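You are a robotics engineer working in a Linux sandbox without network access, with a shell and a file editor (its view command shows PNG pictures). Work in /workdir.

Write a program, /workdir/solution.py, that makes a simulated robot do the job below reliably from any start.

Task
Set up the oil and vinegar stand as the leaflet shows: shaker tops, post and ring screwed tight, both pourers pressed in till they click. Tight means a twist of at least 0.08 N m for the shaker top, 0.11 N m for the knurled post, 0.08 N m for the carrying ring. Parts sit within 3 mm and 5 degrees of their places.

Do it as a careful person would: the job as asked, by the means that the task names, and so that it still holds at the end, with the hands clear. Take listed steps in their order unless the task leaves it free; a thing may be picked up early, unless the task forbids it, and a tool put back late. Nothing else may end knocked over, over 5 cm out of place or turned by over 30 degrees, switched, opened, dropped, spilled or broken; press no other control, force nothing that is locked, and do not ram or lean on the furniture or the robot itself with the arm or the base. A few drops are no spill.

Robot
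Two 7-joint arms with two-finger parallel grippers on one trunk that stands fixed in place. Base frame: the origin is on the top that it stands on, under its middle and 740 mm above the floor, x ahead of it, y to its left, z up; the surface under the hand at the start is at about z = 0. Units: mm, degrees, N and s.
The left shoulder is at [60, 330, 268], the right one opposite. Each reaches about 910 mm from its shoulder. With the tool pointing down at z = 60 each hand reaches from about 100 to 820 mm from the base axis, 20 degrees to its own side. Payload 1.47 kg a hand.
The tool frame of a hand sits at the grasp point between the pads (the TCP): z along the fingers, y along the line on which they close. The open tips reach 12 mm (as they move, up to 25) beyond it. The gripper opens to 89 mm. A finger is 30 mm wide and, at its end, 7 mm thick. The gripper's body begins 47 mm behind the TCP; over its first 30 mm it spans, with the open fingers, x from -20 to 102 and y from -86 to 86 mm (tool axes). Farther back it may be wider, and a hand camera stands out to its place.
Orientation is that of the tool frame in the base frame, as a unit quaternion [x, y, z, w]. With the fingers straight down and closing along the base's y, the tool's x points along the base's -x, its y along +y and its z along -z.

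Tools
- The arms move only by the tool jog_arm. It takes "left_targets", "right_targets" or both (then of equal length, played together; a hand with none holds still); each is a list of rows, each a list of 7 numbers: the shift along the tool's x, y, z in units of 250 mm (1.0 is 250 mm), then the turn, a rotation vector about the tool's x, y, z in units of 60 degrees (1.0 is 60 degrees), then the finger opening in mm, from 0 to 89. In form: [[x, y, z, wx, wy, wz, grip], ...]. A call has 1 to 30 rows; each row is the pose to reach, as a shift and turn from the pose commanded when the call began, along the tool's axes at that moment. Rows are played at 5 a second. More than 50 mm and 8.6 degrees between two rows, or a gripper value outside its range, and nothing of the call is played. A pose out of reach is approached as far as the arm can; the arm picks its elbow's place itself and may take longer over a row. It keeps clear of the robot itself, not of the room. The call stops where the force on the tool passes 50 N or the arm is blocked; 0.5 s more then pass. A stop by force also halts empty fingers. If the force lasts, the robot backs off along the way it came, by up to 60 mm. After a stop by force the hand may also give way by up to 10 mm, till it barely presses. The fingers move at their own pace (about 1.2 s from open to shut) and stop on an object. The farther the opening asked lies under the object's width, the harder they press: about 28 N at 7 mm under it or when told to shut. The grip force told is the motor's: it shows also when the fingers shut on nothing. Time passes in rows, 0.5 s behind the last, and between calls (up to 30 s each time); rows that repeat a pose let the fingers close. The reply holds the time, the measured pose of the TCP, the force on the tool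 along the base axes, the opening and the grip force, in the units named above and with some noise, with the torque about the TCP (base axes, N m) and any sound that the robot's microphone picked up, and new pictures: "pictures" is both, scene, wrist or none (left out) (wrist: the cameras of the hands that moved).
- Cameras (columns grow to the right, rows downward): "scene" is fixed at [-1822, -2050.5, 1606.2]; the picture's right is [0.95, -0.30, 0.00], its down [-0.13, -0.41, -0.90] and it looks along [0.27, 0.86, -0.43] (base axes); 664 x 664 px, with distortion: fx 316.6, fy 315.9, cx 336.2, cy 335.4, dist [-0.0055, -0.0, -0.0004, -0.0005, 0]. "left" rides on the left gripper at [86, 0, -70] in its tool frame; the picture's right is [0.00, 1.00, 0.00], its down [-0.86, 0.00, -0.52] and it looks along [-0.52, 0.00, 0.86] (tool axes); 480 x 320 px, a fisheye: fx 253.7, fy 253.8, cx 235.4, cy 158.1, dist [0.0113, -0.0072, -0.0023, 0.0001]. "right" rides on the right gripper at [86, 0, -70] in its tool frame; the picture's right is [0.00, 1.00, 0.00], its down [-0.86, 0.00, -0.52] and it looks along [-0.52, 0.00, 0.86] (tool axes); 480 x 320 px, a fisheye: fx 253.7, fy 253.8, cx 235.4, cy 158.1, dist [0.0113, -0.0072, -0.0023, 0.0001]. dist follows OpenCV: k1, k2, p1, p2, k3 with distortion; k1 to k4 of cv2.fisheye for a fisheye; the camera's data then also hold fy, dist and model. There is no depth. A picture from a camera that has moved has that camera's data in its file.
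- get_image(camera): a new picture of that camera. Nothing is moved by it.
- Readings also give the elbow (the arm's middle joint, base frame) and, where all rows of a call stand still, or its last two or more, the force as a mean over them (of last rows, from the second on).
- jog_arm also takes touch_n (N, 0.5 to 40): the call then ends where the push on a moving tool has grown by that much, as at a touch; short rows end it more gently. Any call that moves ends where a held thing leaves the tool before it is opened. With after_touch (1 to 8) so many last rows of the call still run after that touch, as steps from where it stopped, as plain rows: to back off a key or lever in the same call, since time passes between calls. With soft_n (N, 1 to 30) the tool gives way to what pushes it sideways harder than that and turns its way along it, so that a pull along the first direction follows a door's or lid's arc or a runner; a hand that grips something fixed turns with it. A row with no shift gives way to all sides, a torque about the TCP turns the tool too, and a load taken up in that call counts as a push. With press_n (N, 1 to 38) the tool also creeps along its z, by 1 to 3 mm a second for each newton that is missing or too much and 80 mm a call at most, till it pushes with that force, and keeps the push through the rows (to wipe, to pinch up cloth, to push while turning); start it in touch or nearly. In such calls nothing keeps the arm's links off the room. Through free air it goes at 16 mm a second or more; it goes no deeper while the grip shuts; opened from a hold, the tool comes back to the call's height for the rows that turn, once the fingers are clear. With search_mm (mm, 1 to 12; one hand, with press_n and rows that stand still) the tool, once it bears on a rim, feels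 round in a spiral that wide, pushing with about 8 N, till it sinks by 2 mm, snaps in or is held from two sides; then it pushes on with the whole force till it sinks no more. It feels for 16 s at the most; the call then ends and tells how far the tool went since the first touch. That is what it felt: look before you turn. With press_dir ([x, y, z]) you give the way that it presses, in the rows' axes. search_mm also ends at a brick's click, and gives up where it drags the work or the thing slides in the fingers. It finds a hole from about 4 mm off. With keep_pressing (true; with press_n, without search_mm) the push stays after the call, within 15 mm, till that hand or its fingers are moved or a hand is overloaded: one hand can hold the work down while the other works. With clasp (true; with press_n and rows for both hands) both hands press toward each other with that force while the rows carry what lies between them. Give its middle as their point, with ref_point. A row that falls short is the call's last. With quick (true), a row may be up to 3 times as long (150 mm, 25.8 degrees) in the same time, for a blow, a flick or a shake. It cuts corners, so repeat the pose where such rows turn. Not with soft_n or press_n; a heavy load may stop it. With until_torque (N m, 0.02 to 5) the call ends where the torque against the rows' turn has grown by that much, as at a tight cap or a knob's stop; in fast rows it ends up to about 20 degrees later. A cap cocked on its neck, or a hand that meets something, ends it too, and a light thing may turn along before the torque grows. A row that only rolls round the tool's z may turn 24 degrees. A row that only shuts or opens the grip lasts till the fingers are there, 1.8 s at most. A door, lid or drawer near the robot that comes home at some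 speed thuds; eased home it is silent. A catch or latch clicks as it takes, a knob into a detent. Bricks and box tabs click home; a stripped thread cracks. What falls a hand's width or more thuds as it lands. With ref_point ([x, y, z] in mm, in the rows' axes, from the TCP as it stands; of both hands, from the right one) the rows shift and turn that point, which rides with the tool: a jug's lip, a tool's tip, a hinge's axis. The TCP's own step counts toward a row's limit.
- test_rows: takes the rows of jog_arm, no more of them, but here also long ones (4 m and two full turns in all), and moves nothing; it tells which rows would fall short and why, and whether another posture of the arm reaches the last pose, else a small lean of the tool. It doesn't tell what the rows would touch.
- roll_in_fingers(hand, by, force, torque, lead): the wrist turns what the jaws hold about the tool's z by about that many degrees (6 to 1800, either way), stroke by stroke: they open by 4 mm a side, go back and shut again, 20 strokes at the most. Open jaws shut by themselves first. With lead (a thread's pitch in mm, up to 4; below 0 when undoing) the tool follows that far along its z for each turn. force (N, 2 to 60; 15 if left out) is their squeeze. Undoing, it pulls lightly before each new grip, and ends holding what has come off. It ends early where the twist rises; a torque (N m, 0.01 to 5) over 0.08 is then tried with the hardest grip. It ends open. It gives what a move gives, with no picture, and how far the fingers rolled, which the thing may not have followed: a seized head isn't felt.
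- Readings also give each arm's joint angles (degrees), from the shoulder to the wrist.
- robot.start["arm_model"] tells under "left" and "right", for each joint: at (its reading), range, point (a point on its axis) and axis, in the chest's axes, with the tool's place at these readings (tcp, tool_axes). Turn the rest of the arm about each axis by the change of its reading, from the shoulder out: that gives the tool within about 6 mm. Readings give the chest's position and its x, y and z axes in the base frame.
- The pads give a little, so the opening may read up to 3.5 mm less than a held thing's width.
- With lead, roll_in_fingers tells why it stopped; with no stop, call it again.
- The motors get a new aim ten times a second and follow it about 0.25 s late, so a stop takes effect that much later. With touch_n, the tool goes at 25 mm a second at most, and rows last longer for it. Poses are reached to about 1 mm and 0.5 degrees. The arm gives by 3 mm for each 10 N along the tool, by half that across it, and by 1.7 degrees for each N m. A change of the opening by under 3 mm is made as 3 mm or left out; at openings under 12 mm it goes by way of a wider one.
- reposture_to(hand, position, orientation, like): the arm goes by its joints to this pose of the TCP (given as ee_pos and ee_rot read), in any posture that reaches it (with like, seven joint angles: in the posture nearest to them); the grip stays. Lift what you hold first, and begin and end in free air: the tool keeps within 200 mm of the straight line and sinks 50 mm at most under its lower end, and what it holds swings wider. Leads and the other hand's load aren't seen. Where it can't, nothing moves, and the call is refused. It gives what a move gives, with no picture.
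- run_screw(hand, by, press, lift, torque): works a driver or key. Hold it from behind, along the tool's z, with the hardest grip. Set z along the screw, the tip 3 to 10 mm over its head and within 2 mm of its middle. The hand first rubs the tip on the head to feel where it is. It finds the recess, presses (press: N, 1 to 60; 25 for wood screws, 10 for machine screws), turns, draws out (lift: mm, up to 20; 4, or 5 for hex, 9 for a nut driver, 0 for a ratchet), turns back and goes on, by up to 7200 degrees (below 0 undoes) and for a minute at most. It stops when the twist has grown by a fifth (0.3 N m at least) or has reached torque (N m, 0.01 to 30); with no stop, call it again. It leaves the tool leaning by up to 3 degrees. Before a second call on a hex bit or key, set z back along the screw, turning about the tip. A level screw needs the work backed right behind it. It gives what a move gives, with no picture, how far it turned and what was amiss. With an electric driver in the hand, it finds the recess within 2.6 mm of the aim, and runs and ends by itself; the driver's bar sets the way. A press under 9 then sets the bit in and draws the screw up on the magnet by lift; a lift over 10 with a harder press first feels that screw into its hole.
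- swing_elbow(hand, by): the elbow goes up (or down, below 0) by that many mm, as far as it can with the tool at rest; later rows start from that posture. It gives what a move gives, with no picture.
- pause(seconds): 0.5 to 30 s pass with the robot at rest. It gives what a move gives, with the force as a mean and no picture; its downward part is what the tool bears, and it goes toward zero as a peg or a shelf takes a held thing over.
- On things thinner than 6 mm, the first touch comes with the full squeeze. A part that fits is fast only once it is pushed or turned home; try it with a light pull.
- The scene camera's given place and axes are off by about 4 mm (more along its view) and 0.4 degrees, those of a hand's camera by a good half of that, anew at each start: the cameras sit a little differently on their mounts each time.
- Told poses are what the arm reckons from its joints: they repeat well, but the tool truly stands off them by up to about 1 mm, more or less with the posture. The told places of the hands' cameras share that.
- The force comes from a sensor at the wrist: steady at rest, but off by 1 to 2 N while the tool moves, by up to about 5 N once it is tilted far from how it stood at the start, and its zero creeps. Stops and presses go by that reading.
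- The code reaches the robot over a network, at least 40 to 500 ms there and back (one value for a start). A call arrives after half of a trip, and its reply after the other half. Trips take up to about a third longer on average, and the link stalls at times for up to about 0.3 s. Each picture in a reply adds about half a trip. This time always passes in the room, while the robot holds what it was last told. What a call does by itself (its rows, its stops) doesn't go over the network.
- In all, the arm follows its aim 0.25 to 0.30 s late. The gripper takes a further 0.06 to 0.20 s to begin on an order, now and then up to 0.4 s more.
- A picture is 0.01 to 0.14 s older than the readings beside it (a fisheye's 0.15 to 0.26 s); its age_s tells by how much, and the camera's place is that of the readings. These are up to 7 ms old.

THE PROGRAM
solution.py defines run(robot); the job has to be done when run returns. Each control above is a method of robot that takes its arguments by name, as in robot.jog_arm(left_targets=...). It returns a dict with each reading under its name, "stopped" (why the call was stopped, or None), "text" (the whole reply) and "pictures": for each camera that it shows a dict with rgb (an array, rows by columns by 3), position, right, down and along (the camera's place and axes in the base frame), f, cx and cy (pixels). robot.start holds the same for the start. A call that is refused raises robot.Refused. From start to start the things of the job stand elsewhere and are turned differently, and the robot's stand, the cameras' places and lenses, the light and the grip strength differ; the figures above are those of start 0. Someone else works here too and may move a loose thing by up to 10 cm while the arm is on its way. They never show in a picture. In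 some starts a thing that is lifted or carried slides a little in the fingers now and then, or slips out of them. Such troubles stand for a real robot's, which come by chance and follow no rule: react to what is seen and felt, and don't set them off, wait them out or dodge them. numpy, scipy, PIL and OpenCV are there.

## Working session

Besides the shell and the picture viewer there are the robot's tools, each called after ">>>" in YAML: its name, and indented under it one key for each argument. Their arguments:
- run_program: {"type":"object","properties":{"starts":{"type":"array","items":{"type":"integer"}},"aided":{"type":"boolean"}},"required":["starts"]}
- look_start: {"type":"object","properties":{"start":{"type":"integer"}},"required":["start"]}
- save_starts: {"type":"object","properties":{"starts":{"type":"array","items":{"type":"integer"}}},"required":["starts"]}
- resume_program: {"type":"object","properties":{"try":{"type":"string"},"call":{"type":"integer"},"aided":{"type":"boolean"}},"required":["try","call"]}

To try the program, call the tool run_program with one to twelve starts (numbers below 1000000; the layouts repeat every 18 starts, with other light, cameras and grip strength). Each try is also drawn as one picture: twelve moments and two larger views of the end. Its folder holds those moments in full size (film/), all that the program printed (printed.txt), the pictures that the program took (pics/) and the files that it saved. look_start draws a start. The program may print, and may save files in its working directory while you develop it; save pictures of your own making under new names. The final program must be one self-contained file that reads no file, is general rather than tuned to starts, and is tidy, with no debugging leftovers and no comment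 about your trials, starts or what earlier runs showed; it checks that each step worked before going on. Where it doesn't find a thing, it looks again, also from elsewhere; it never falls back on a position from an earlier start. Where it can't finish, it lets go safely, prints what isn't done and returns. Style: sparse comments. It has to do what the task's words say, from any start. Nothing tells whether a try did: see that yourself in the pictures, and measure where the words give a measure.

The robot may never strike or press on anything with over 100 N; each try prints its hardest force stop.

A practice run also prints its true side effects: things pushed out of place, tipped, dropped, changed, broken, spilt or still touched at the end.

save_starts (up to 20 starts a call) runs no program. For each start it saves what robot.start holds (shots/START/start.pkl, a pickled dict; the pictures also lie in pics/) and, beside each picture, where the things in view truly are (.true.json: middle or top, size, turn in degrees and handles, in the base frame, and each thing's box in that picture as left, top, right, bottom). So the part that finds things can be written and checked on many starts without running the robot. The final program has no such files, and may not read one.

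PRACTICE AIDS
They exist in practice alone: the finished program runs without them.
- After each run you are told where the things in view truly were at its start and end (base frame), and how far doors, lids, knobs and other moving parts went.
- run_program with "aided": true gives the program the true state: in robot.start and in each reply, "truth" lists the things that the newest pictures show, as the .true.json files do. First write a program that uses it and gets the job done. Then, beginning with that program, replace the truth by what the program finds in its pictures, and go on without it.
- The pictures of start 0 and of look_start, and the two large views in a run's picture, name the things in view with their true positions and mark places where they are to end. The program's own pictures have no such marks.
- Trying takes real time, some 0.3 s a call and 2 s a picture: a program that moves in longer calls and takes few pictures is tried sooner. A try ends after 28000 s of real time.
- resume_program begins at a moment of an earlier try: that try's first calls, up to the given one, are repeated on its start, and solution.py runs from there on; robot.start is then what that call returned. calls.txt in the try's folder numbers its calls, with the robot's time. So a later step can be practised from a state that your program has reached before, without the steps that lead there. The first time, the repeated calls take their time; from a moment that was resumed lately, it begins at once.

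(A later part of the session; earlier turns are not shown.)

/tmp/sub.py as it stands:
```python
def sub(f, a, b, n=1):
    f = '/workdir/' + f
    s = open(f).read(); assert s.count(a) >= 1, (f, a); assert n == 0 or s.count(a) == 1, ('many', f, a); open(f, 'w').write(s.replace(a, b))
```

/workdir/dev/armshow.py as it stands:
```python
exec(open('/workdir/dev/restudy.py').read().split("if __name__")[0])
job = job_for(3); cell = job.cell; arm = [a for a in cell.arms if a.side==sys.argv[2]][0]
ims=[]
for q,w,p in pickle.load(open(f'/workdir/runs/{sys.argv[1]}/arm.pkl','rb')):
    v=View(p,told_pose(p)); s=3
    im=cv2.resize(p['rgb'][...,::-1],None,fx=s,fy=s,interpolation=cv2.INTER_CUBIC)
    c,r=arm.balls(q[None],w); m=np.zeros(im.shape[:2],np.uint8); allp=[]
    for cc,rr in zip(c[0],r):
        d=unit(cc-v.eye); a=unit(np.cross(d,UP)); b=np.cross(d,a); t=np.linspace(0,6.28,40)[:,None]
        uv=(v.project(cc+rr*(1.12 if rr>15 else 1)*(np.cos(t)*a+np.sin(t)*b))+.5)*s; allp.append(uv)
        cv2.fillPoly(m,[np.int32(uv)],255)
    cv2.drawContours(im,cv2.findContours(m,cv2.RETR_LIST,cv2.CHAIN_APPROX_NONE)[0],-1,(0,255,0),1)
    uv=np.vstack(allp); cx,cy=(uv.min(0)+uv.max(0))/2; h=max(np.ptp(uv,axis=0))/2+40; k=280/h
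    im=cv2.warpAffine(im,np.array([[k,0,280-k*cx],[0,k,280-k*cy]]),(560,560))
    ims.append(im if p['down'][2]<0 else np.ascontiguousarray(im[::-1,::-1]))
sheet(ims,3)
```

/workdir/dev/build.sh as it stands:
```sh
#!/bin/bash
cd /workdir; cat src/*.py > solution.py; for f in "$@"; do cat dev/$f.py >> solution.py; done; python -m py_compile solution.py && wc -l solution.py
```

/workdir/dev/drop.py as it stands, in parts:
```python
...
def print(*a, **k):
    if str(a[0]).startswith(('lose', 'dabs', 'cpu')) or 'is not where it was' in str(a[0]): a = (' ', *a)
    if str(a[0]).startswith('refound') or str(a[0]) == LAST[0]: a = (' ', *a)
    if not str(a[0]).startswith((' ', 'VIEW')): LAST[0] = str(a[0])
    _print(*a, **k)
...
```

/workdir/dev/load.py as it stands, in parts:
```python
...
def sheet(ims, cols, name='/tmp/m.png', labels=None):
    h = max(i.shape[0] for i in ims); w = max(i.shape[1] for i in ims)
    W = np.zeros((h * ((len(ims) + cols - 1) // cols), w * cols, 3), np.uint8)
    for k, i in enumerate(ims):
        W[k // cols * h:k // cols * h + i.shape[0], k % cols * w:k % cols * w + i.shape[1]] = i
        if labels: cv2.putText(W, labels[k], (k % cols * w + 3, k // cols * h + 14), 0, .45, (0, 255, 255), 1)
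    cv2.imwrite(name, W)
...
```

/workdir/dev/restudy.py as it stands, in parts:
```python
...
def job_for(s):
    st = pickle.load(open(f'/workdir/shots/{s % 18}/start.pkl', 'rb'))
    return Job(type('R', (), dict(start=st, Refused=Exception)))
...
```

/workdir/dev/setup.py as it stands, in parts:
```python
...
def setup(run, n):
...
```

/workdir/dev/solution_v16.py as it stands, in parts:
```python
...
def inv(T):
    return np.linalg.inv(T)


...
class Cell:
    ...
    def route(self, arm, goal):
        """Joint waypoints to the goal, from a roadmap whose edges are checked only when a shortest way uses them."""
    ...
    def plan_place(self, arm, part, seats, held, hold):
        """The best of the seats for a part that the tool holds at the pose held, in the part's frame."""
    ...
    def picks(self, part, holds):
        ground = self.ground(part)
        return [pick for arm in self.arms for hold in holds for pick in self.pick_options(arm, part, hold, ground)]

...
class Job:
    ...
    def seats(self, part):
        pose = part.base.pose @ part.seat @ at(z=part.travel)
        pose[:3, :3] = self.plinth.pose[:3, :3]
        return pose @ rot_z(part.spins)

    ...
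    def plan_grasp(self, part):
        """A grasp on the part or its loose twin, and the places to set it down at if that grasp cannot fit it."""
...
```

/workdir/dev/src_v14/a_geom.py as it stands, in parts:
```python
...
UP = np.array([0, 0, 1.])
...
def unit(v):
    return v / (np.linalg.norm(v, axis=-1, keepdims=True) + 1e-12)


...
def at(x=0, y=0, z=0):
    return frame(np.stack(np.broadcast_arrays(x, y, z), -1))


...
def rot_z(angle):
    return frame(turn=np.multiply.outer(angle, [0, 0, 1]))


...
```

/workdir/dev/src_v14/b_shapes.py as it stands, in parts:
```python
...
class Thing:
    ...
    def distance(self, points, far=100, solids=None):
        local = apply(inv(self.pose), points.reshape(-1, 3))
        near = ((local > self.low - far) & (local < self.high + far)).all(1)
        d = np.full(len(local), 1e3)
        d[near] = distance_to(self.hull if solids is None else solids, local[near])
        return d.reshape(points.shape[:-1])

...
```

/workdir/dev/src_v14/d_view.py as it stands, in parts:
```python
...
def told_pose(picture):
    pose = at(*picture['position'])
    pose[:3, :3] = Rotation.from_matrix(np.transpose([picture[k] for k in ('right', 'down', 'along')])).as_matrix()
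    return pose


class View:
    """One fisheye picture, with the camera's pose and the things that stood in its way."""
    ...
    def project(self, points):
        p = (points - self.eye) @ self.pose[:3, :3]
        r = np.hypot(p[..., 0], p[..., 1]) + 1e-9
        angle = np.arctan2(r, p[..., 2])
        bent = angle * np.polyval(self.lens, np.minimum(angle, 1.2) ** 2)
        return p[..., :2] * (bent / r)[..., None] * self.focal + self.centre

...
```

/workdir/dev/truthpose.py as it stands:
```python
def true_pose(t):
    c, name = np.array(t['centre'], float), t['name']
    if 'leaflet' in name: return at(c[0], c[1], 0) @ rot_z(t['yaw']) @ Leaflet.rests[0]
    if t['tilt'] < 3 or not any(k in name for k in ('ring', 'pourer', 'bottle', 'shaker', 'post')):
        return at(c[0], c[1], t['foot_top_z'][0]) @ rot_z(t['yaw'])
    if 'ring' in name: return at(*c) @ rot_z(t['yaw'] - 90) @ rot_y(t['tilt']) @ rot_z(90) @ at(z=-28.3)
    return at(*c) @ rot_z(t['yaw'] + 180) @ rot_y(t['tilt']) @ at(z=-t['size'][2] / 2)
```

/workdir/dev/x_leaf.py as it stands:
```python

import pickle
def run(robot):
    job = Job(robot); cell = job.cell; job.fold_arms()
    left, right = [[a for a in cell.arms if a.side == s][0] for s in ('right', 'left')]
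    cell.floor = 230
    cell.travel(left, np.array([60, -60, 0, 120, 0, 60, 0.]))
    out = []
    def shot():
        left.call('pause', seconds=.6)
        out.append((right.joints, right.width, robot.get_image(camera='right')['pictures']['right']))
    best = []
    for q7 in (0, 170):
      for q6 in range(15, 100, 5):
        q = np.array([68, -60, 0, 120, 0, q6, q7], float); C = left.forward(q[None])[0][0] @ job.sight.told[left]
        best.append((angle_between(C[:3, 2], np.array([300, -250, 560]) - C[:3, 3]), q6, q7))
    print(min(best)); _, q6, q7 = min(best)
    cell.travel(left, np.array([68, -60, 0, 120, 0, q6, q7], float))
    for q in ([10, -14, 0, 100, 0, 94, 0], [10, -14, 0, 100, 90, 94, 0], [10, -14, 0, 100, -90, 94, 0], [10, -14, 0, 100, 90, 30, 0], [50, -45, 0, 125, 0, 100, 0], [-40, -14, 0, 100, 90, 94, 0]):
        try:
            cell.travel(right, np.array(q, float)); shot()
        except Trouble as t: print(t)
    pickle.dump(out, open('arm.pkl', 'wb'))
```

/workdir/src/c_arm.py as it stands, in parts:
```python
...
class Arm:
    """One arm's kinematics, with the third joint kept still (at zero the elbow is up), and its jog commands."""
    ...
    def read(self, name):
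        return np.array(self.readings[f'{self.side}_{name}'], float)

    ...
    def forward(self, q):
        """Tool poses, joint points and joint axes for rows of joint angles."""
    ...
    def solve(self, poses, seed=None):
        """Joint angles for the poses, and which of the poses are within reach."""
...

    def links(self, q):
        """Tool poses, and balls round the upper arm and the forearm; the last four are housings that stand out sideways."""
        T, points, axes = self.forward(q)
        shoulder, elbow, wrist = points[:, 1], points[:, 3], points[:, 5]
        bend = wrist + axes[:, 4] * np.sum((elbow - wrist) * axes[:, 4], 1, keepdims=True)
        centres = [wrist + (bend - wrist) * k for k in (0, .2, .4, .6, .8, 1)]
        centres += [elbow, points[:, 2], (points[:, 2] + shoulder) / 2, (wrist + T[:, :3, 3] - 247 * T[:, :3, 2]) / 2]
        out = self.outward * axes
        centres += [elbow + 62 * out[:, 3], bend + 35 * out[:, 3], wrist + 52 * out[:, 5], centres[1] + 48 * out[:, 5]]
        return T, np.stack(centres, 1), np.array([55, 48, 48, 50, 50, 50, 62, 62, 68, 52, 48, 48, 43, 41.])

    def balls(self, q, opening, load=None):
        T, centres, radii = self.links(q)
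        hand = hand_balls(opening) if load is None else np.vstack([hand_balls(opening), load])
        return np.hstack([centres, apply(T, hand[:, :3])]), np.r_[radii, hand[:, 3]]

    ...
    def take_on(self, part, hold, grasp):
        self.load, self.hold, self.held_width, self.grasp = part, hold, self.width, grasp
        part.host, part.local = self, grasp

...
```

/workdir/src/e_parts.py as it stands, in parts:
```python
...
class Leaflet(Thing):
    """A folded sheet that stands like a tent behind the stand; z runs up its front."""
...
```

>>> run_program:
  starts: [3]
  aided: true

```text
start 3: the program ran to its end; ended at 57 s after 44 calls; force stops 0; side effects: none; picture: runs/088_start3/film.png
truly, at the start (base frame, mm): salt shaker middle [440.0, -34.0, 29.0], turned 135.0 degrees; pepper shaker middle [413.0, 78.0, 29.0], turned 157.0 degrees; oil bottle middle [339.0, 270.0, 58.0], turned 158.0 degrees; vinegar bottle middle [395.0, 381.0, 58.0], turned -55.0 degrees; shaker top middle [126.0, -165.0, 9.0], turned -25.0 degrees; shaker top middle [212.0, -271.0, 9.0], turned -120.0 degrees; knurled post middle [358.0, -142.0, 75.0], turned -94.0 degrees; carrying ring middle [172.0, -12.0, 7.0], turned 73.0 degrees; pourer middle [542.0, -191.0, 11.0], turned -102.0 degrees; pourer middle [210.0, -130.0, 11.0], turned 128.0 degrees; fittings block middle [353.0, -202.0, 10.0], turned -94.0 degrees; marble plinth middle [305.0, 50.0, 20.0], turned -90.0 degrees; leaflet middle [636.0, 133.0, 133.0], turned -92.0 degrees
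truly, at the end (base frame, mm): salt shaker middle [440.0, -34.0, 29.0], turned 135.0 degrees; pepper shaker middle [413.0, 78.0, 29.0], turned 157.0 degrees; oil bottle middle [339.0, 270.0, 58.0], turned 158.0 degrees; vinegar bottle middle [395.0, 381.0, 58.0], turned -55.0 degrees; shaker top middle [126.0, -165.0, 9.0], turned -25.0 degrees; shaker top middle [212.0, -271.0, 9.0], turned -120.0 degrees; knurled post middle [358.0, -142.0, 75.0], turned -94.0 degrees; carrying ring middle [172.0, -12.0, 7.0], turned 73.0 degrees; pourer middle [542.0, -191.0, 11.0], turned -102.0 degrees; pourer middle [210.0, -130.0, 11.0], turned 128.0 degrees
(np.float64(65.76666374674602), 60, 0)
```

View /tmp/m1.png

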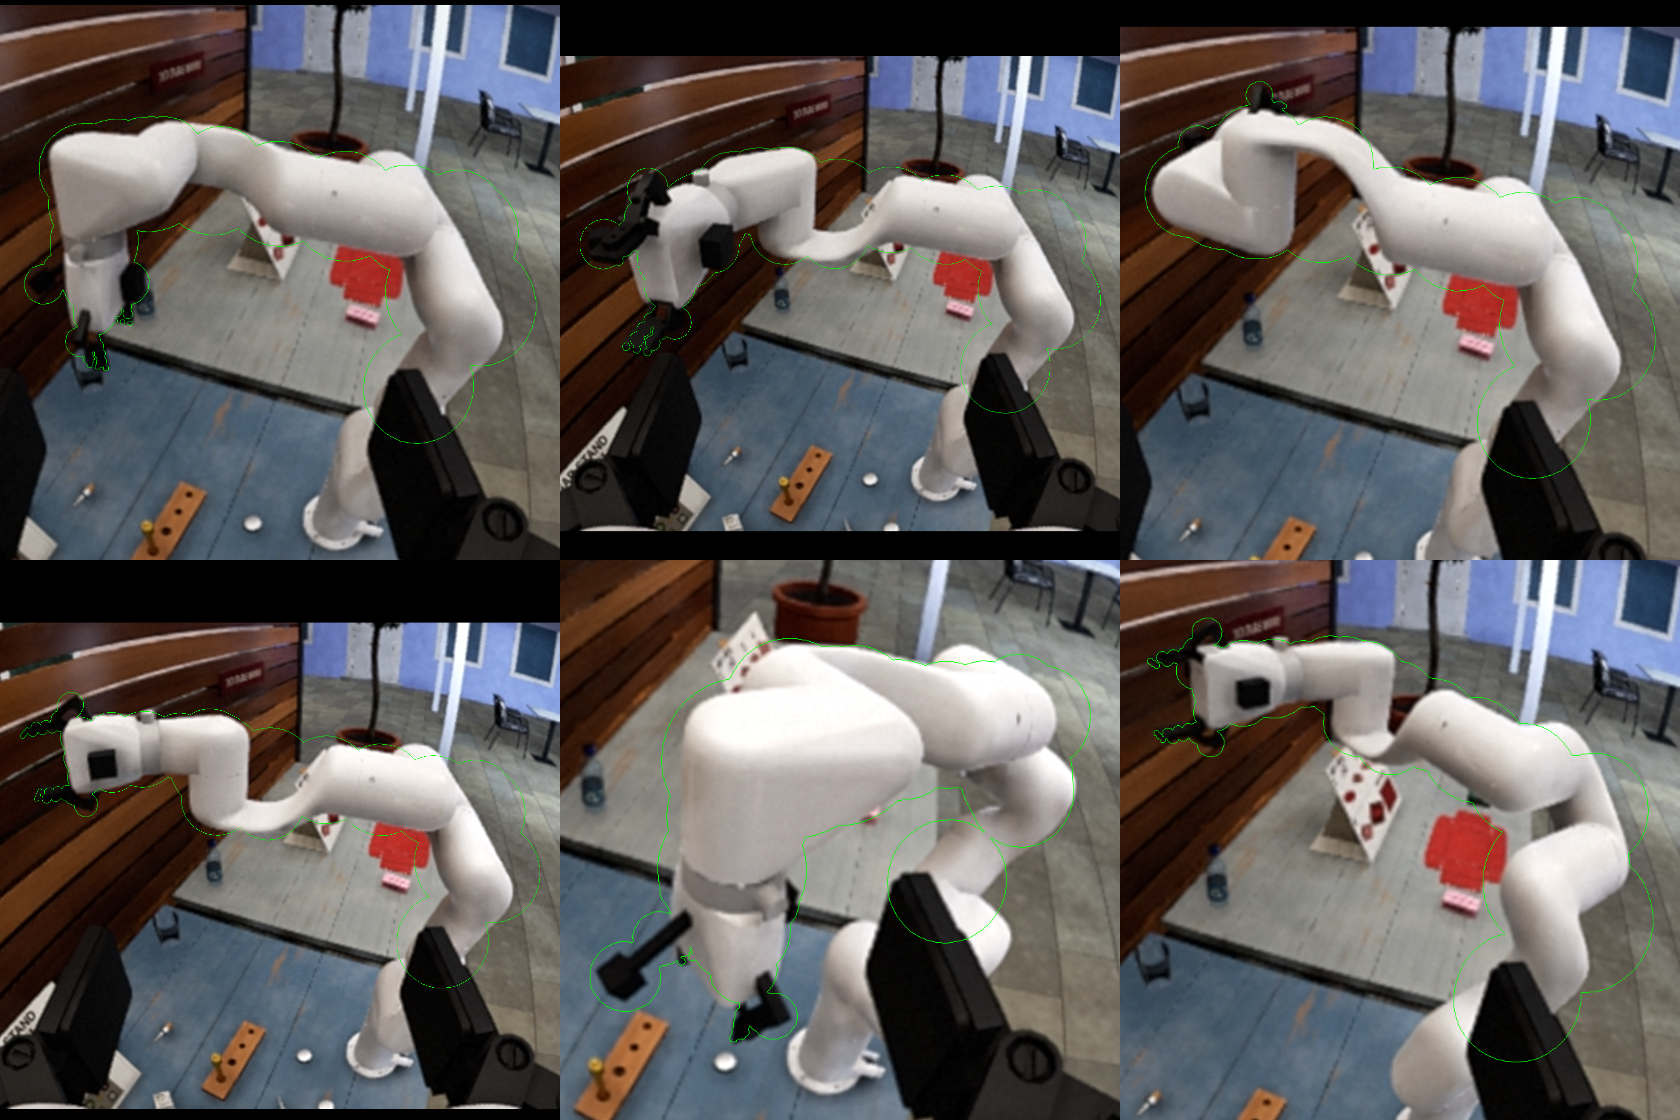

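```bash
cd /workdir && export OMP_NUM_THREADS=1 && python - <<'E'
exec(open('/tmp/sub.py').read())
sub('src/c_arm.py', "bend + 35 * out[:, 3], wrist + 52 * out[:, 5], centres[1] + 48 * out[:, 5]]", "bend + 55 * out[:, 3], wrist + 55 * out[:, 5], centres[1] + 52 * out[:, 5]]")
sub('src/c_arm.py', "48, 48, 43, 41.])", "48, 48, 44, 44.])")
E
python dev/armshow.py 088_start3 left; python - <<'E'
exec(open('/workdir/dev/restudy.py').read().split("if __name__")[0])
job = job_for(106); cell = job.cell; arm = [a for a in cell.arms if a.side=='right'][0]
L = cell.things[1]; L.pose = at(559,-319,0)@rot_z(179)@Leaflet.rests[0]
q=np.array([[2.1,60.8,3.4,55,52.1,116.9,-129.6]])
c,r=arm.balls(q,30); d=L.distance(c)[0]-1.12*r; print(d[:14])
E
```

```text
[ 24.11  40.89 946.24 944.   944.   944.    44.36 930.56 923.84  30.6   43.22 946.24 -12.53  -1.04]
```

View /tmp/m.png

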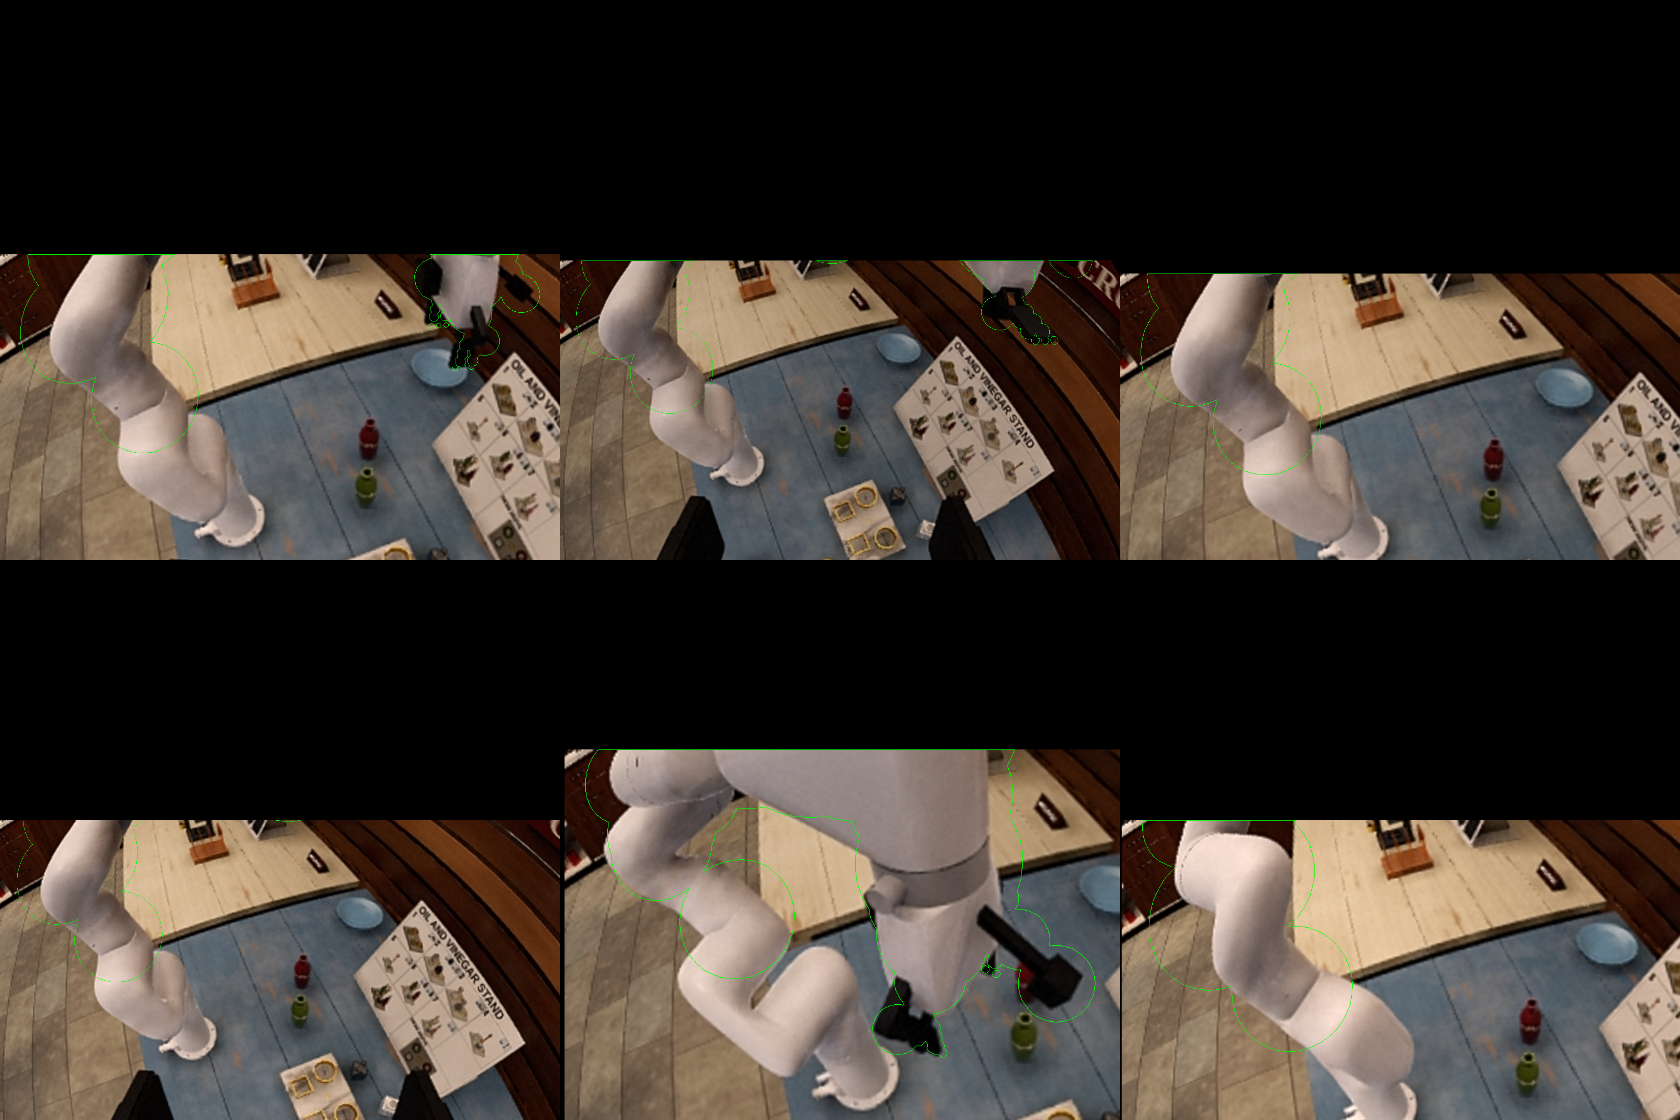

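```bash
cd /workdir && python - <<'E'
exec(open('/tmp/sub.py').read())
sub('src/c_arm.py', "wrist + 55 * out[:, 5]", "wrist + 52 * out[:, 5]")
sub('src/c_arm.py', "48, 48, 44, 44.])", "48, 48, 43, 43.])")
sub('dev/x_leaf.py', "[300, -250, 560]", "[300, 250, 560]")
E
dev/build.sh x_leaf
```

```text
1926 solution.py
```

>>> run_program:
  starts: [3]
  aided: true

```text
start 3: the program ran to its end; ended at 57 s after 43 calls; force stops 0; side effects: none; picture: runs/089_start3/film.png
truly, at the start (base frame, mm): salt shaker middle [440.0, -34.0, 29.0], turned 135.0 degrees; pepper shaker middle [413.0, 78.0, 29.0], turned 157.0 degrees; oil bottle middle [339.0, 270.0, 58.0], turned 158.0 degrees; vinegar bottle middle [395.0, 381.0, 58.0], turned -55.0 degrees; shaker top middle [126.0, -165.0, 9.0], turned -25.0 degrees; shaker top middle [212.0, -271.0, 9.0], turned -120.0 degrees; knurled post middle [358.0, -142.0, 75.0], turned -94.0 degrees; carrying ring middle [172.0, -12.0, 7.0], turned 73.0 degrees; pourer middle [542.0, -191.0, 11.0], turned -102.0 degrees; pourer middle [210.0, -130.0, 11.0], turned 128.0 degrees; fittings block middle [353.0, -202.0, 10.0], turned -94.0 degrees; marble plinth middle [305.0, 50.0, 20.0], turned -90.0 degrees; leaflet middle [636.0, 133.0, 133.0], turned -92.0 degrees
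truly, at the end (base frame, mm): salt shaker middle [440.0, -34.0, 29.0], turned 135.0 degrees; pepper shaker middle [413.0, 78.0, 29.0], turned 157.0 degrees; oil bottle middle [339.0, 270.0, 58.0], turned 158.0 degrees; vinegar bottle middle [395.0, 381.0, 58.0], turned -55.0 degrees; shaker top middle [126.0, -165.0, 9.0], turned -25.0 degrees; shaker top middle [212.0, -271.0, 9.0], turned -120.0 degrees; knurled post middle [358.0, -142.0, 75.0], turned -94.0 degrees; carrying ring middle [172.0, -12.0, 7.0], turned 73.0 degrees; pourer middle [542.0, -191.0, 11.0], turned -102.0 degrees; pourer middle [210.0, -130.0, 11.0], turned 128.0 degrees
(np.float64(1.554840438431002), 35, 0)
```

```bash
cd /workdir && export OMP_NUM_THREADS=1 && python dev/armshow.py 089_start3 left; dev/build.sh; head -50 dev/mc.py; echo ----; head -60 dev/mc2.py; echo ----; cat dev/feas.py | head -40
```

```text
1903 solution.py
exec(open('/workdir/dev/restudy.py').read().split("if __name__")[0])
def setup(run, n):
    job = job_for(int(run.split('start')[-1])); cell = job.cell
    v = views(run, [n])[0]
    for t, (_, P, h) in zip(cell.things, v.d['things']): t.pose = P
    for t, (_, P, h) in zip(cell.things, v.d['things']):
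        if h not in (None, 'left', 'right') and P is not None: t.ride_on(t.base)
    cell.set_table(cell.things[0].pose)
    return job, v
# parts that rolled till they met something: how many have no grasp
rng = np.random.default_rng(int(sys.argv[1])); tally = Counter(); bad = []
for d in sorted(glob.glob('/workdir/runs/04[0-2]*'))[int(sys.argv[1])::2]:
    run = os.path.basename(d); picks = {}
    for l in open(d + '/log.txt'):
        if l.startswith('VIEW') and l.split()[2] == 'pick': n = int(l.split()[1])
        if l.startswith('VIEW') and l.split()[2] == 'bring_over': picks[n] = 1
    for n in picks:
        job, v = setup(run, n); cell = job.cell
        p = next(t for t in job.parts if t.host is None); ground = cell.ground(p); home = p.middle
        for k in range(3):
            rest = p.rests[rng.integers(isinstance(p, Post), len(p.rests))]
            for _ in range(200):
                c = home + rng.uniform(0, 1.2) * (job.plinth.middle - home) + rng.normal(0, 50, 3)
                way = unit(rng.normal(size=3) * [1, 1, 0])
                poses = frame(c * [1, 1, 0] + np.arange(120)[:, None] * way) @ rot_z(rng.uniform(0, 360)) @ rest
                pts = apply(poses, p.skin if p.hoop else p.shell.reshape(-1, 3)); hit = ((ground.depth(pts) > 0) & (pts[..., 2] > 1)).any(1)
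                if not hit[:4].any() and hit.any(): break
            p.pose = poses[hit.argmax() - 1 - 3 * bool(p.hoop)]
            ok = any(o.cost < 60 for hold in p.holds for arm in cell.arms for o in cell.pick_options(arm, p, hold, ground))
            key = type(p).__name__ + ' %d' % angle_between(rest[:3, 2], UP); tally[key, ok] += 1
            if not ok:
                near = min([cell.trunk, *(t for t in cell.found() if t is not p)], key=lambda t: t.distance(apply(p.pose, p.skin)).min())
                bad.append((run, n, p.pose, key, near.name))
print(sorted(tally.items())); print(Counter(b[3:] for b in bad)); pickle.dump(bad, open(f'/tmp/bad{sys.argv[1]}.pkl', 'wb'))
----
exec(open('/workdir/dev/setup.py').read())
# parts that fell on the way: number of planned moves till the seat
rng = np.random.default_rng(int(sys.argv[1])); tally = {}; bad = []; T0 = time.time()
for d in sorted(glob.glob('/workdir/runs/04[0-2]*'))[int(sys.argv[1])::2]:
    run = os.path.basename(d); picks = {}
    for l in open(d + '/log.txt'):
        if l.startswith('VIEW') and l.split()[2] == 'pick': n = int(l.split()[1])
        if l.startswith('VIEW') and l.split()[2] == 'bring_over': picks[n] = 1
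    for n in picks:
        job, v = setup(run, n); cell = job.cell
        for a in cell.arms: cell.readings[a.side + '_joint angles'] = a.parked
        p = next(t for t in job.parts if t.host is None); ground = cell.ground(p); home = p.middle
        rest = p.rests[-1]
        for _ in range(200):
            c = home + rng.uniform(0, 1.1) * (job.plinth.middle - home) + rng.normal(0, 40, 3)
            pose = frame(c * [1, 1, 0]) @ rot_z(rng.uniform(0, 360)) @ rest
            pts = apply(pose, p.skin if p.hoop else p.shell.reshape(-1, 3))
            if not ((ground.depth(pts) > 0) & (pts[..., 2] > 1)).any(): break
        if len(sys.argv) > 2 and type(p).__name__ not in sys.argv: continue
        p.pose = pose; seats = job.seats(p); story = ''; t0 = time.time()
        for k in range(7):
            if cell.plan_pick(p, seats): story += 'P'; break
            plan, stops = cell.plan_detour(p, seats)
            if plan and stops is None: story += 'H'; break
            if plan:
                pl = cell.plan_place(plan.arm, p, stops, inv(p.pose) @ plan.pose, plan.hold); p.pose = stops[0]; story += 'd' if p.pose[2, 2] < .9 else 'u'
            else:
                plan, shift = cell.plan_drag(p)
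                if np.isinf(plan.cost): story += 'X'; break
                p.pose = shift @ p.pose; story += '-'
        tally.setdefault(type(p).__name__, Counter())[story] += 1
        if story[-1] not in 'PH': bad.append((run, n, pose, p.name, story))
    if time.time() - T0 > 480: break
for k, v in tally.items(): print(k, dict(v))
print([(b[0], b[1], b[2][:2, 3].round().tolist(), *b[3:]) for b in bad], time.time() - T0); pickle.dump(bad, open(f'/tmp/bad{sys.argv[1]}.pkl', 'wb'))
----
exec(open('/workdir/dev/world.py').read())
for s in map(int, sys.argv[1:]):
    c = cell_for(s); N = lambda k: [t for t in c.things if k in t.name]
    pl = N('plinth')[0]; P = pl.pose
    def setq(a, q): c.readings[a.side + '_joint angles'] = list(q); T = a.forward(np.array([q]))[0][0]; c.readings[a.side + '_ee_pos'] = T[:3, 3]; c.readings[a.side + '_ee_rot'] = Rotation.from_matrix(T[:3, :3]).as_quat()
    c.set_table(P)
    for a in c.arms: setq(a, a.parked)
    tops, pours = N('shaker top'), N('pourer')
    steps = [(N('salt'), at(*SQUARE_SEATS[0], 20)), (N('pepper'), at(*SQUARE_SEATS[1], 20)), (tops[:1], at(*SQUARE_SEATS[0], 68)), (tops[1:], at(*SQUARE_SEATS[1], 68)),
             (N('post'), at(*STUD, 20)), (N('ring'), at(*STUD, 150)), (N('oil'), at(*ROUND_SEATS[0], 20)), (N('vinegar'), at(*ROUND_SEATS[1], 20)),
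             (pours[:1], at(*ROUND_SEATS[0], 120)), (pours[1:], at(*ROUND_SEATS[1], 120))]
    line = f'{s} {[a.parked[:2].astype(int).tolist() for a in c.arms]}'
    for parts, seat in steps:
        if not parts: line += ' | -'; continue
        part = parts[0]; seat = P @ seat; t0 = time.time()
        seats = seat @ rot_z(part.spins); msg = ''
        for leg in range(3):
            plan, goal = c.plan_pick(part, seats, part.holds[:1]), seats; a = c.arms[0]
            try:
                if plan is None: plan, goal = c.plan_detour(part, seats); msg += f' {part.name} DETOUR hold {[h is plan.hold for h in part.holds].index(True)}'
                a = plan.arm; o = c.other(a); setq(o, o.parked); c.readings[a.side + '_width'] = plan.opening; held = inv(part.pose) @ plan.pose
                msg += f' {a.side[0]}{plan.cost:.0f}'
                c.route(a, plan.joints); setq(a, a.solve(at(z=25) @ plan.pose, plan.joints)[0][0]); a.load = part; part.host = a; part.local = inv(held); c.readings[a.side + '_width'] = plan.hold.width
                pp = c.plan_place(a, part, goal, held, plan.hold); c.route(a, pp.joints)
                a.load = part.host = None; part.pose = pp.pose @ inv(held); setq(a, a.solve(pp.pose @ at(z=-60), pp.joints)[0][0])
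            except Trouble as e: msg += f' {part.name} FAIL {e}'; a.load = part.host = None; setq(a, a.parked); break
            if goal is seats: break
        part.pose = seat
        if part.finish:
            h = part.finish; r = c.plan_strokes(seat @ h.spot @ pointing_down(0) @ at(z=h.depth - tip_reach(h.width)), 56 if isinstance(part, Ring) else h.width + 12 * bool(part.turns))
            msg += f'/{r[1][-1] - r[1][0]:.0f}'
        line += ' |' + msg
    print(line, flush=True)
```

View /tmp/m.png

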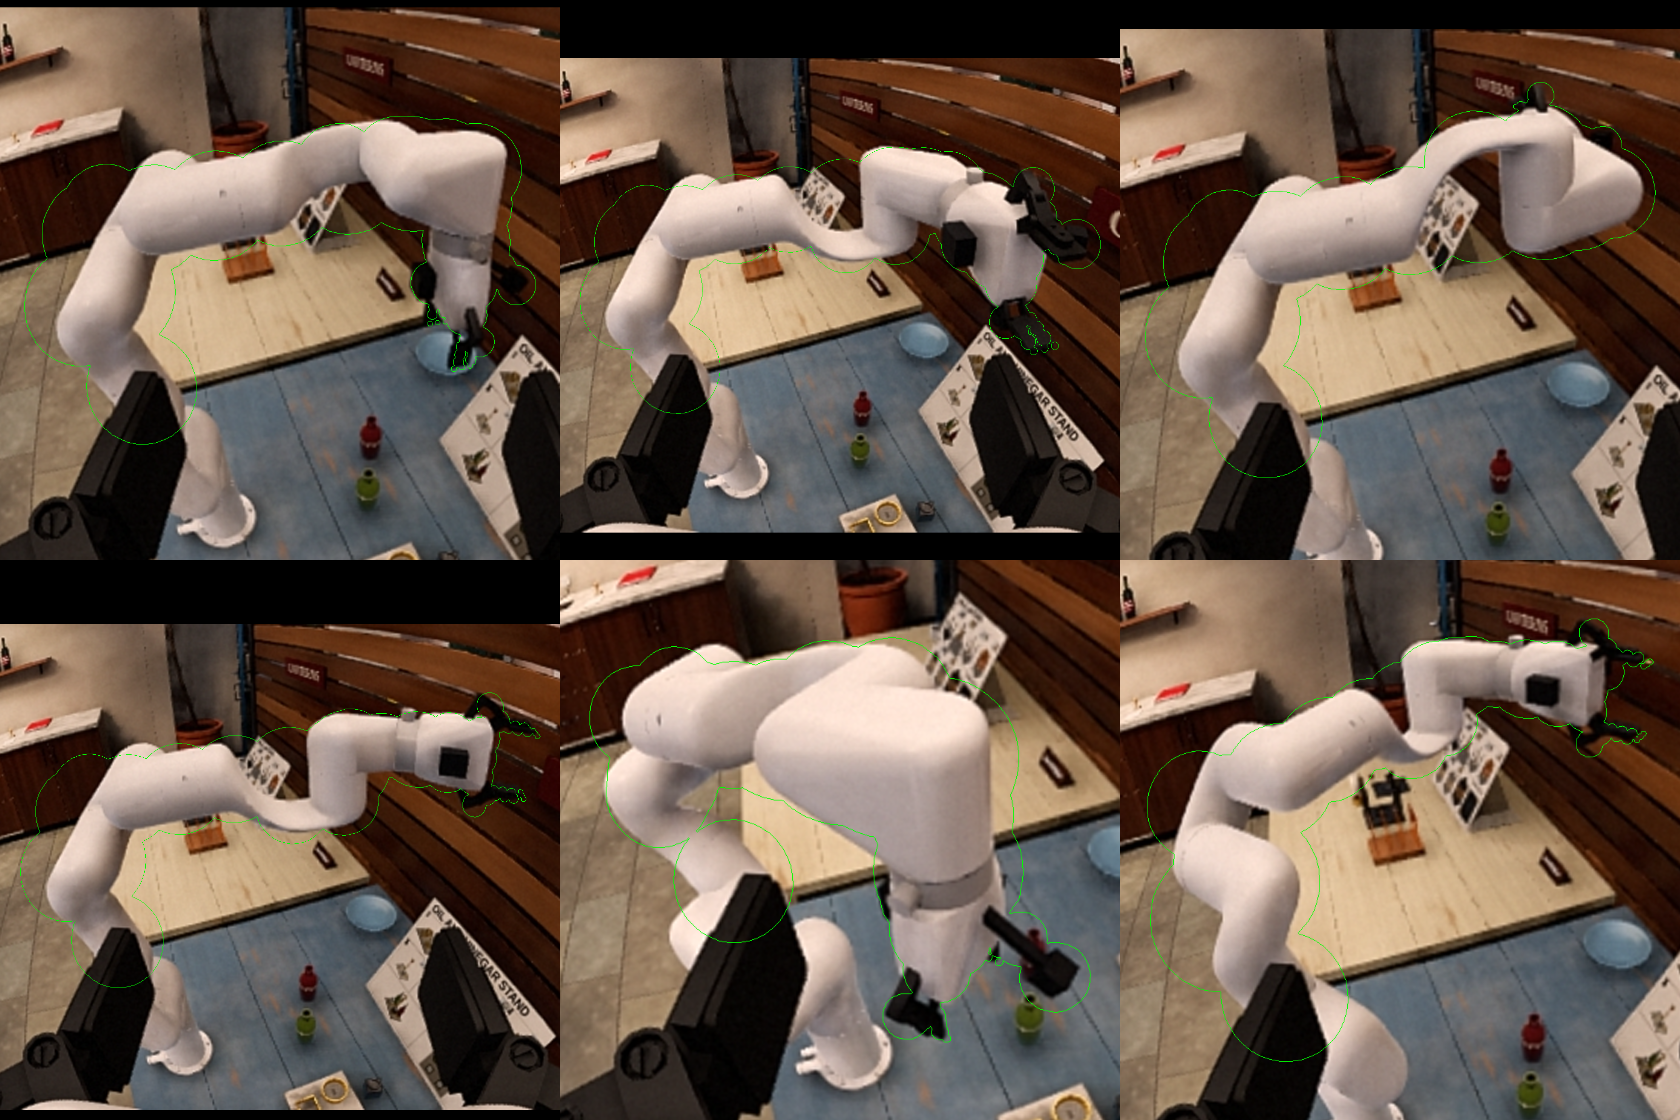

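```bash
cd /workdir && export OMP_NUM_THREADS=1 && cat > /tmp/el.py <<'E'
exec(open('/workdir/dev/restudy.py').read().split("if __name__")[0])
job = job_for(3); cell = job.cell; arm = [a for a in cell.arms if a.side=='left'][0]
ims=[]; D=pickle.load(open('/workdir/runs/089_start3/arm.pkl','rb'))
for q,w,p in [D[0],D[4],D[5]]:
    v=View(p,told_pose(p)); s=5
    im=cv2.resize((255*(p['rgb'][...,::-1]/255)**2).astype(np.uint8),None,fx=s,fy=s,interpolation=cv2.INTER_CUBIC)
    T,c,r=arm.links(q[None]); ax=arm.forward(q[None])[2][0]; c=c[0]; out=arm.outward*ax[3]
    for cc,rr,col in ((c[10],54,(0,255,0)),(c[11],54,(0,255,255)),(c[5]+90*out,48,(0,0,255)),(c[6]+90*out,48,(255,0,0)),(c[5],45,(255,0,255))):
        d=unit(cc-v.eye); a=unit(np.cross(d,UP)); b=np.cross(d,a); t=np.linspace(0,6.28,40)[:,None]
        uv=(v.project(cc+rr*(np.cos(t)*a+np.sin(t)*b))+.5)*s
        cv2.polylines(im,[np.int32(uv)],1,col,1)
    cx,cy=v.project(c[5][None])[0]*s
    ims.append(np.ascontiguousarray(cv2.warpAffine(im,np.array([[1,0,280-cx],[0,1,220-cy]]),(560,520))))
sheet(ims,3)
E
python /tmp/el.py; grep -n "WALL" src/*.py | head -3
```

```text
src/a_geom.py:15:FRONT, WALL = -390, 490  # the table's edges, from the middle of the stand
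src/f_cell.py:33:        return np.min([640 - np.abs(x), y - front, WALL - y, points[..., 0] + 130], 0) > margin
src/f_cell.py:65:        self.walls = np.r_[inward, WALL - inward @ plinth[:3, 3]][None]
```

View /tmp/m.png

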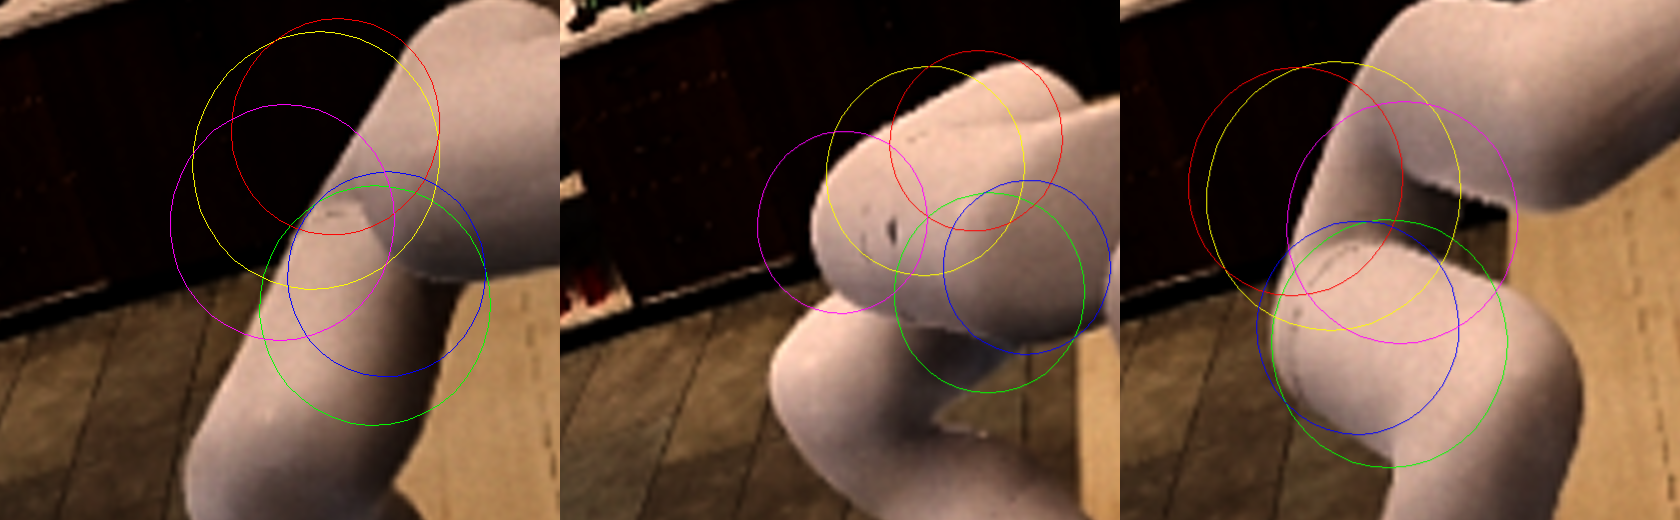

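```bash
cd /workdir && export OMP_NUM_THREADS=1 && sed -i 's/for cc,rr,col in .*/for cc,rr,col in ((c[6]+80*out,54,(0,255,0)),(c[4]+55*out,54,(0,255,255)),(c[4]+75*out,54,(0,0,255))):/; s/220-cy/300-cy/; s/280-cx/200-cx/' /tmp/el.py && python /tmp/el.py
```

```text
(no output)
```

View /tmp/m.png

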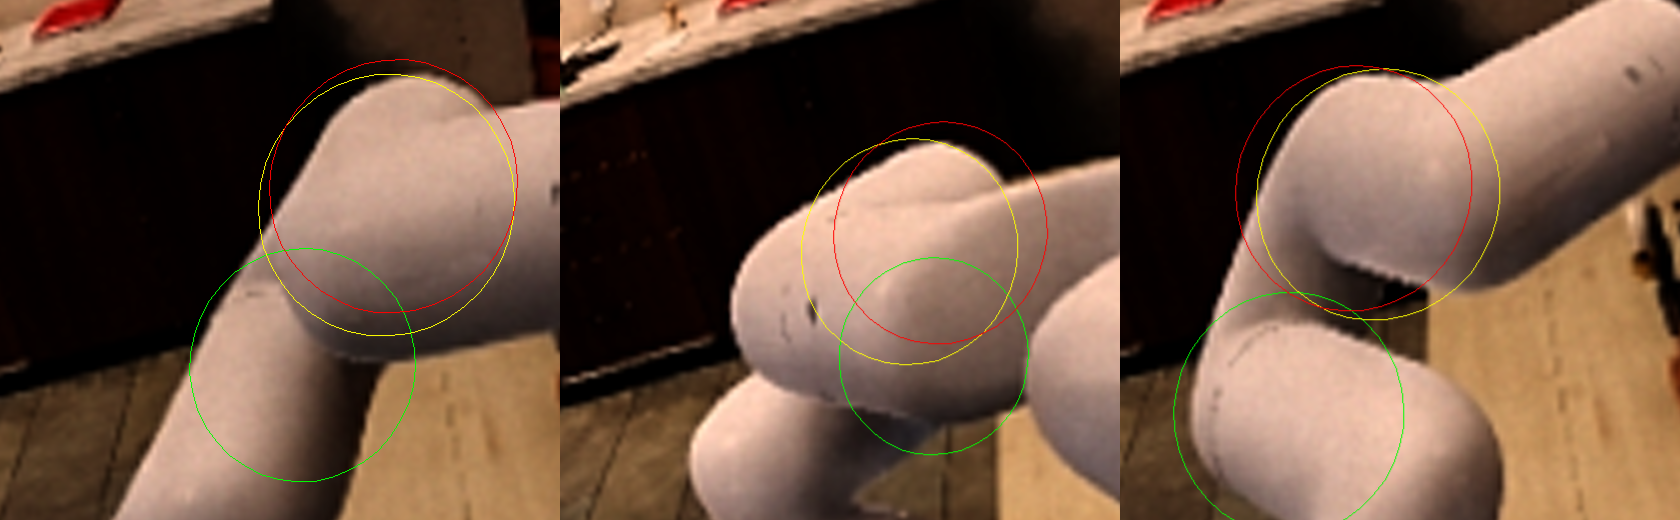

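```bash
cd /workdir && export OMP_NUM_THREADS=1 && python - <<'E'
exec(open('/tmp/sub.py').read())
sub('src/c_arm.py', "bend + 55 * out[:, 3]", "centres[4] + 62 * out[:, 3]")
E
cat > dev/feas2.py <<'E'
exec(open('/workdir/dev/setup.py').read())
import re, textwrap
old = {}; src = open('/workdir/dev/solution_v16.py').read(); exec(textwrap.dedent(src[src.index('    def links(self'):src.index('    def balls(self, q')]), globals(), old)
new = Arm.links
def setq(c, a, q): c.readings[a.side + '_joint angles'] = list(q); T = a.forward(np.array([q]))[0][0]; c.readings[a.side + '_ee_pos'] = T[:3, 3]; c.readings[a.side + '_ee_rot'] = Rotation.from_matrix(T[:3, :3]).as_quat()
for d in sorted(glob.glob('/workdir/runs/04[0-2]*'))[int(sys.argv[1])::2]:
    run = os.path.basename(d); picks = {}; line = str(int(run.split('start')[1]) % 18)
    for l in open(d + '/log.txt'):
        if l.startswith('VIEW') and l.split()[2] == 'pick': n = int(l.split()[1])
        if l.startswith('VIEW') and l.split()[2] == 'bring_over': picks[n] = 1
    for n in picks:
        res = []
        for Arm.links in old['links'], new:
            job, v = setup(run, n); c = job.cell
            for a in c.arms: setq(c, a, a.parked)
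            p = next(t for t in job.parts if t.host is None); seats = job.seats(p)
            try:
                plan, stops = job.plan_grasp(p); a = plan.arm; msg = f'{a.side[0]}{plan.cost:.0f}' + 'D' * (stops is not None)
                c.readings[a.side + '_width'] = plan.opening; held = inv(p.pose) @ plan.pose
                c.route(a, plan.joints); setq(c, a, a.solve(at(z=25) @ plan.pose, plan.joints)[0][0]); c.readings[a.side + '_width'] = plan.hold.width
                a.take_on(p, plan.hold, inv(held)); pp = c.plan_place(a, p, seats if stops is None else stops, held, plan.hold); c.route(a, pp.joints)
            except Exception as e: msg = f'FAIL({p.name} {e})'
            res.append(msg)
        line += ' ' + (res[0] if res[0] == res[1] else '>'.join(res))
    print(line, [a.parked[:2].tolist() for a in c.arms], flush=True)
E
(python dev/feas2.py 0 > /tmp/f0 2>&1 & python dev/feas2.py 1 > /tmp/f1 2>&1; wait); cat /tmp/f0 /tmp/f1 | sort -n
```

```text
0 l56D>l57D l13 l13 l17 l15 l8 l20 l22 l12 l19 l24D>l30D l26 [[-20.0, -14.0], [-40.0, -14.0]]
1 l13 r14 l14 l14 l9 l19 l15 l12 r22 r20 [[-20.0, -45.0], [-60.0, -14.0]]
3 r12 r12 l16 l16 r8 r20 r11 l11 l18 r17 [[-40.0, -14.0], [-20.0, -14.0]]
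4 l13>l16 l12 l14 l15 l8 r17 l13 l12 r21 r18 [[0.0, -45.0], [-60.0, -14.0]]
5 l12 r13 l14 l14 r9 r16 l12 l12 r18 r17 [[-10.0, -45.0], [-60.0, -14.0]]
6 l13>l16 r14 l15 l14 l9 r16 l13 l11 r19 r18 [[-20.0, -45.0], [-60.0, -14.0]]
7 l14 r13 l16 l16 r9 r16 r12 r12>l13 l20>l21 r17 [[-60.0, -45.0], [-40.0, -14.0]]
8 r16 l14 r15 l15 r9 l18 r13 r12>l14 l35 r24 [[-60.0, -45.0], [-40.0, -14.0]]
9 l12 l12 r14 l14 r9 r17 r13 l12 r18 r18 [[-10.0, -45.0], [-60.0, -14.0]]
10 r13 l13 l14 l24 l8 l16 r12 l11 r22 r18 [[-20.0, -14.0], [-40.0, -14.0]]
11 r16 l16 l15 r15 r9 l22 r13 l15 r21 r18 [[-60.0, -45.0], [-40.0, -14.0]]
12 l12 l20 l16 r14 l8 r16 l13 l12 r17 r17 [[-20.0, -45.0], [-60.0, -14.0]]
13 l15 l19 l16 r16 r9 r18 l15 l15 r39 r18 [[-80.0, -45.0], [-40.0, -14.0]]
14 l16 l12 r16 r14 r9 r23D>r22D r16 l11 l12 r18 r16 [[0.0, -45.0], [-70.0, -14.0]]
15 r13 r16 r15 l16 r9 r16 r12 r12 l32 r18 [[-60.0, -45.0], [-40.0, -14.0]]
16 r16 r16 r13 l14 l9 l12 l11 r11 r19>l20 l17 [[-30.0, -14.0], [-10.0, -45.0]]
17 l17 l12 l14 r15 l8 r19 l12 l12 l21 r18 [[0.0, -45.0], [-70.0, -14.0]]
17 l17 l12 l14 r15 l8 r25D>r30D r17 l12 l12 l21 r18 [[0.0, -45.0], [-70.0, -14.0]]
```

```bash
cd /workdir && dev/build.sh && cp solution.py dev/solution_v17.py && diff dev/solution_v16.py solution.py; awk '{ if (length($0) > m) m = length($0) } END { print m }' solution.py
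```

```text
1903 solution.py
405c405
<         """Tool poses, and balls round the upper arm and the forearm; the last two are housings that stand out sideways."""
---
>         """Tool poses, and balls round the upper arm and the forearm; the last four are housings that stand out sideways."""
411,412c411,413
<         centres += [elbow + 62 * self.outward * axes[:, 3], bend + 35 * self.outward * axes[:, 3]]
<         return T, np.stack(centres, 1), np.array([55, 48, 48, 50, 50, 50, 62, 62, 68, 52, 48, 48.])
---
>         out = self.outward * axes
>         centres += [elbow + 62 * out[:, 3], centres[4] + 62 * out[:, 3], wrist + 52 * out[:, 5], centres[1] + 52 * out[:, 5]]
>         return T, np.stack(centres, 1), np.array([55, 48, 48, 50, 50, 50, 62, 62, 68, 52, 48, 48, 43, 43.])
831c832
<         axis = np.vstack([theirs[1][0, :-2], self.other(arm).points[1], apply(theirs[0], UP * [[0], [-90], [-170]])[0]])
---
>         axis = np.vstack([theirs[1][0, :-4], self.other(arm).points[1], apply(theirs[0], UP * [[0], [-90], [-170]])[0]])
1295c1296
<             blockers.append(Thing('arm', solids[:12] if each is arm else solids, at()))
---
>             blockers.append(Thing('arm', solids[:14] if each is arm else solids, at()))
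130
```

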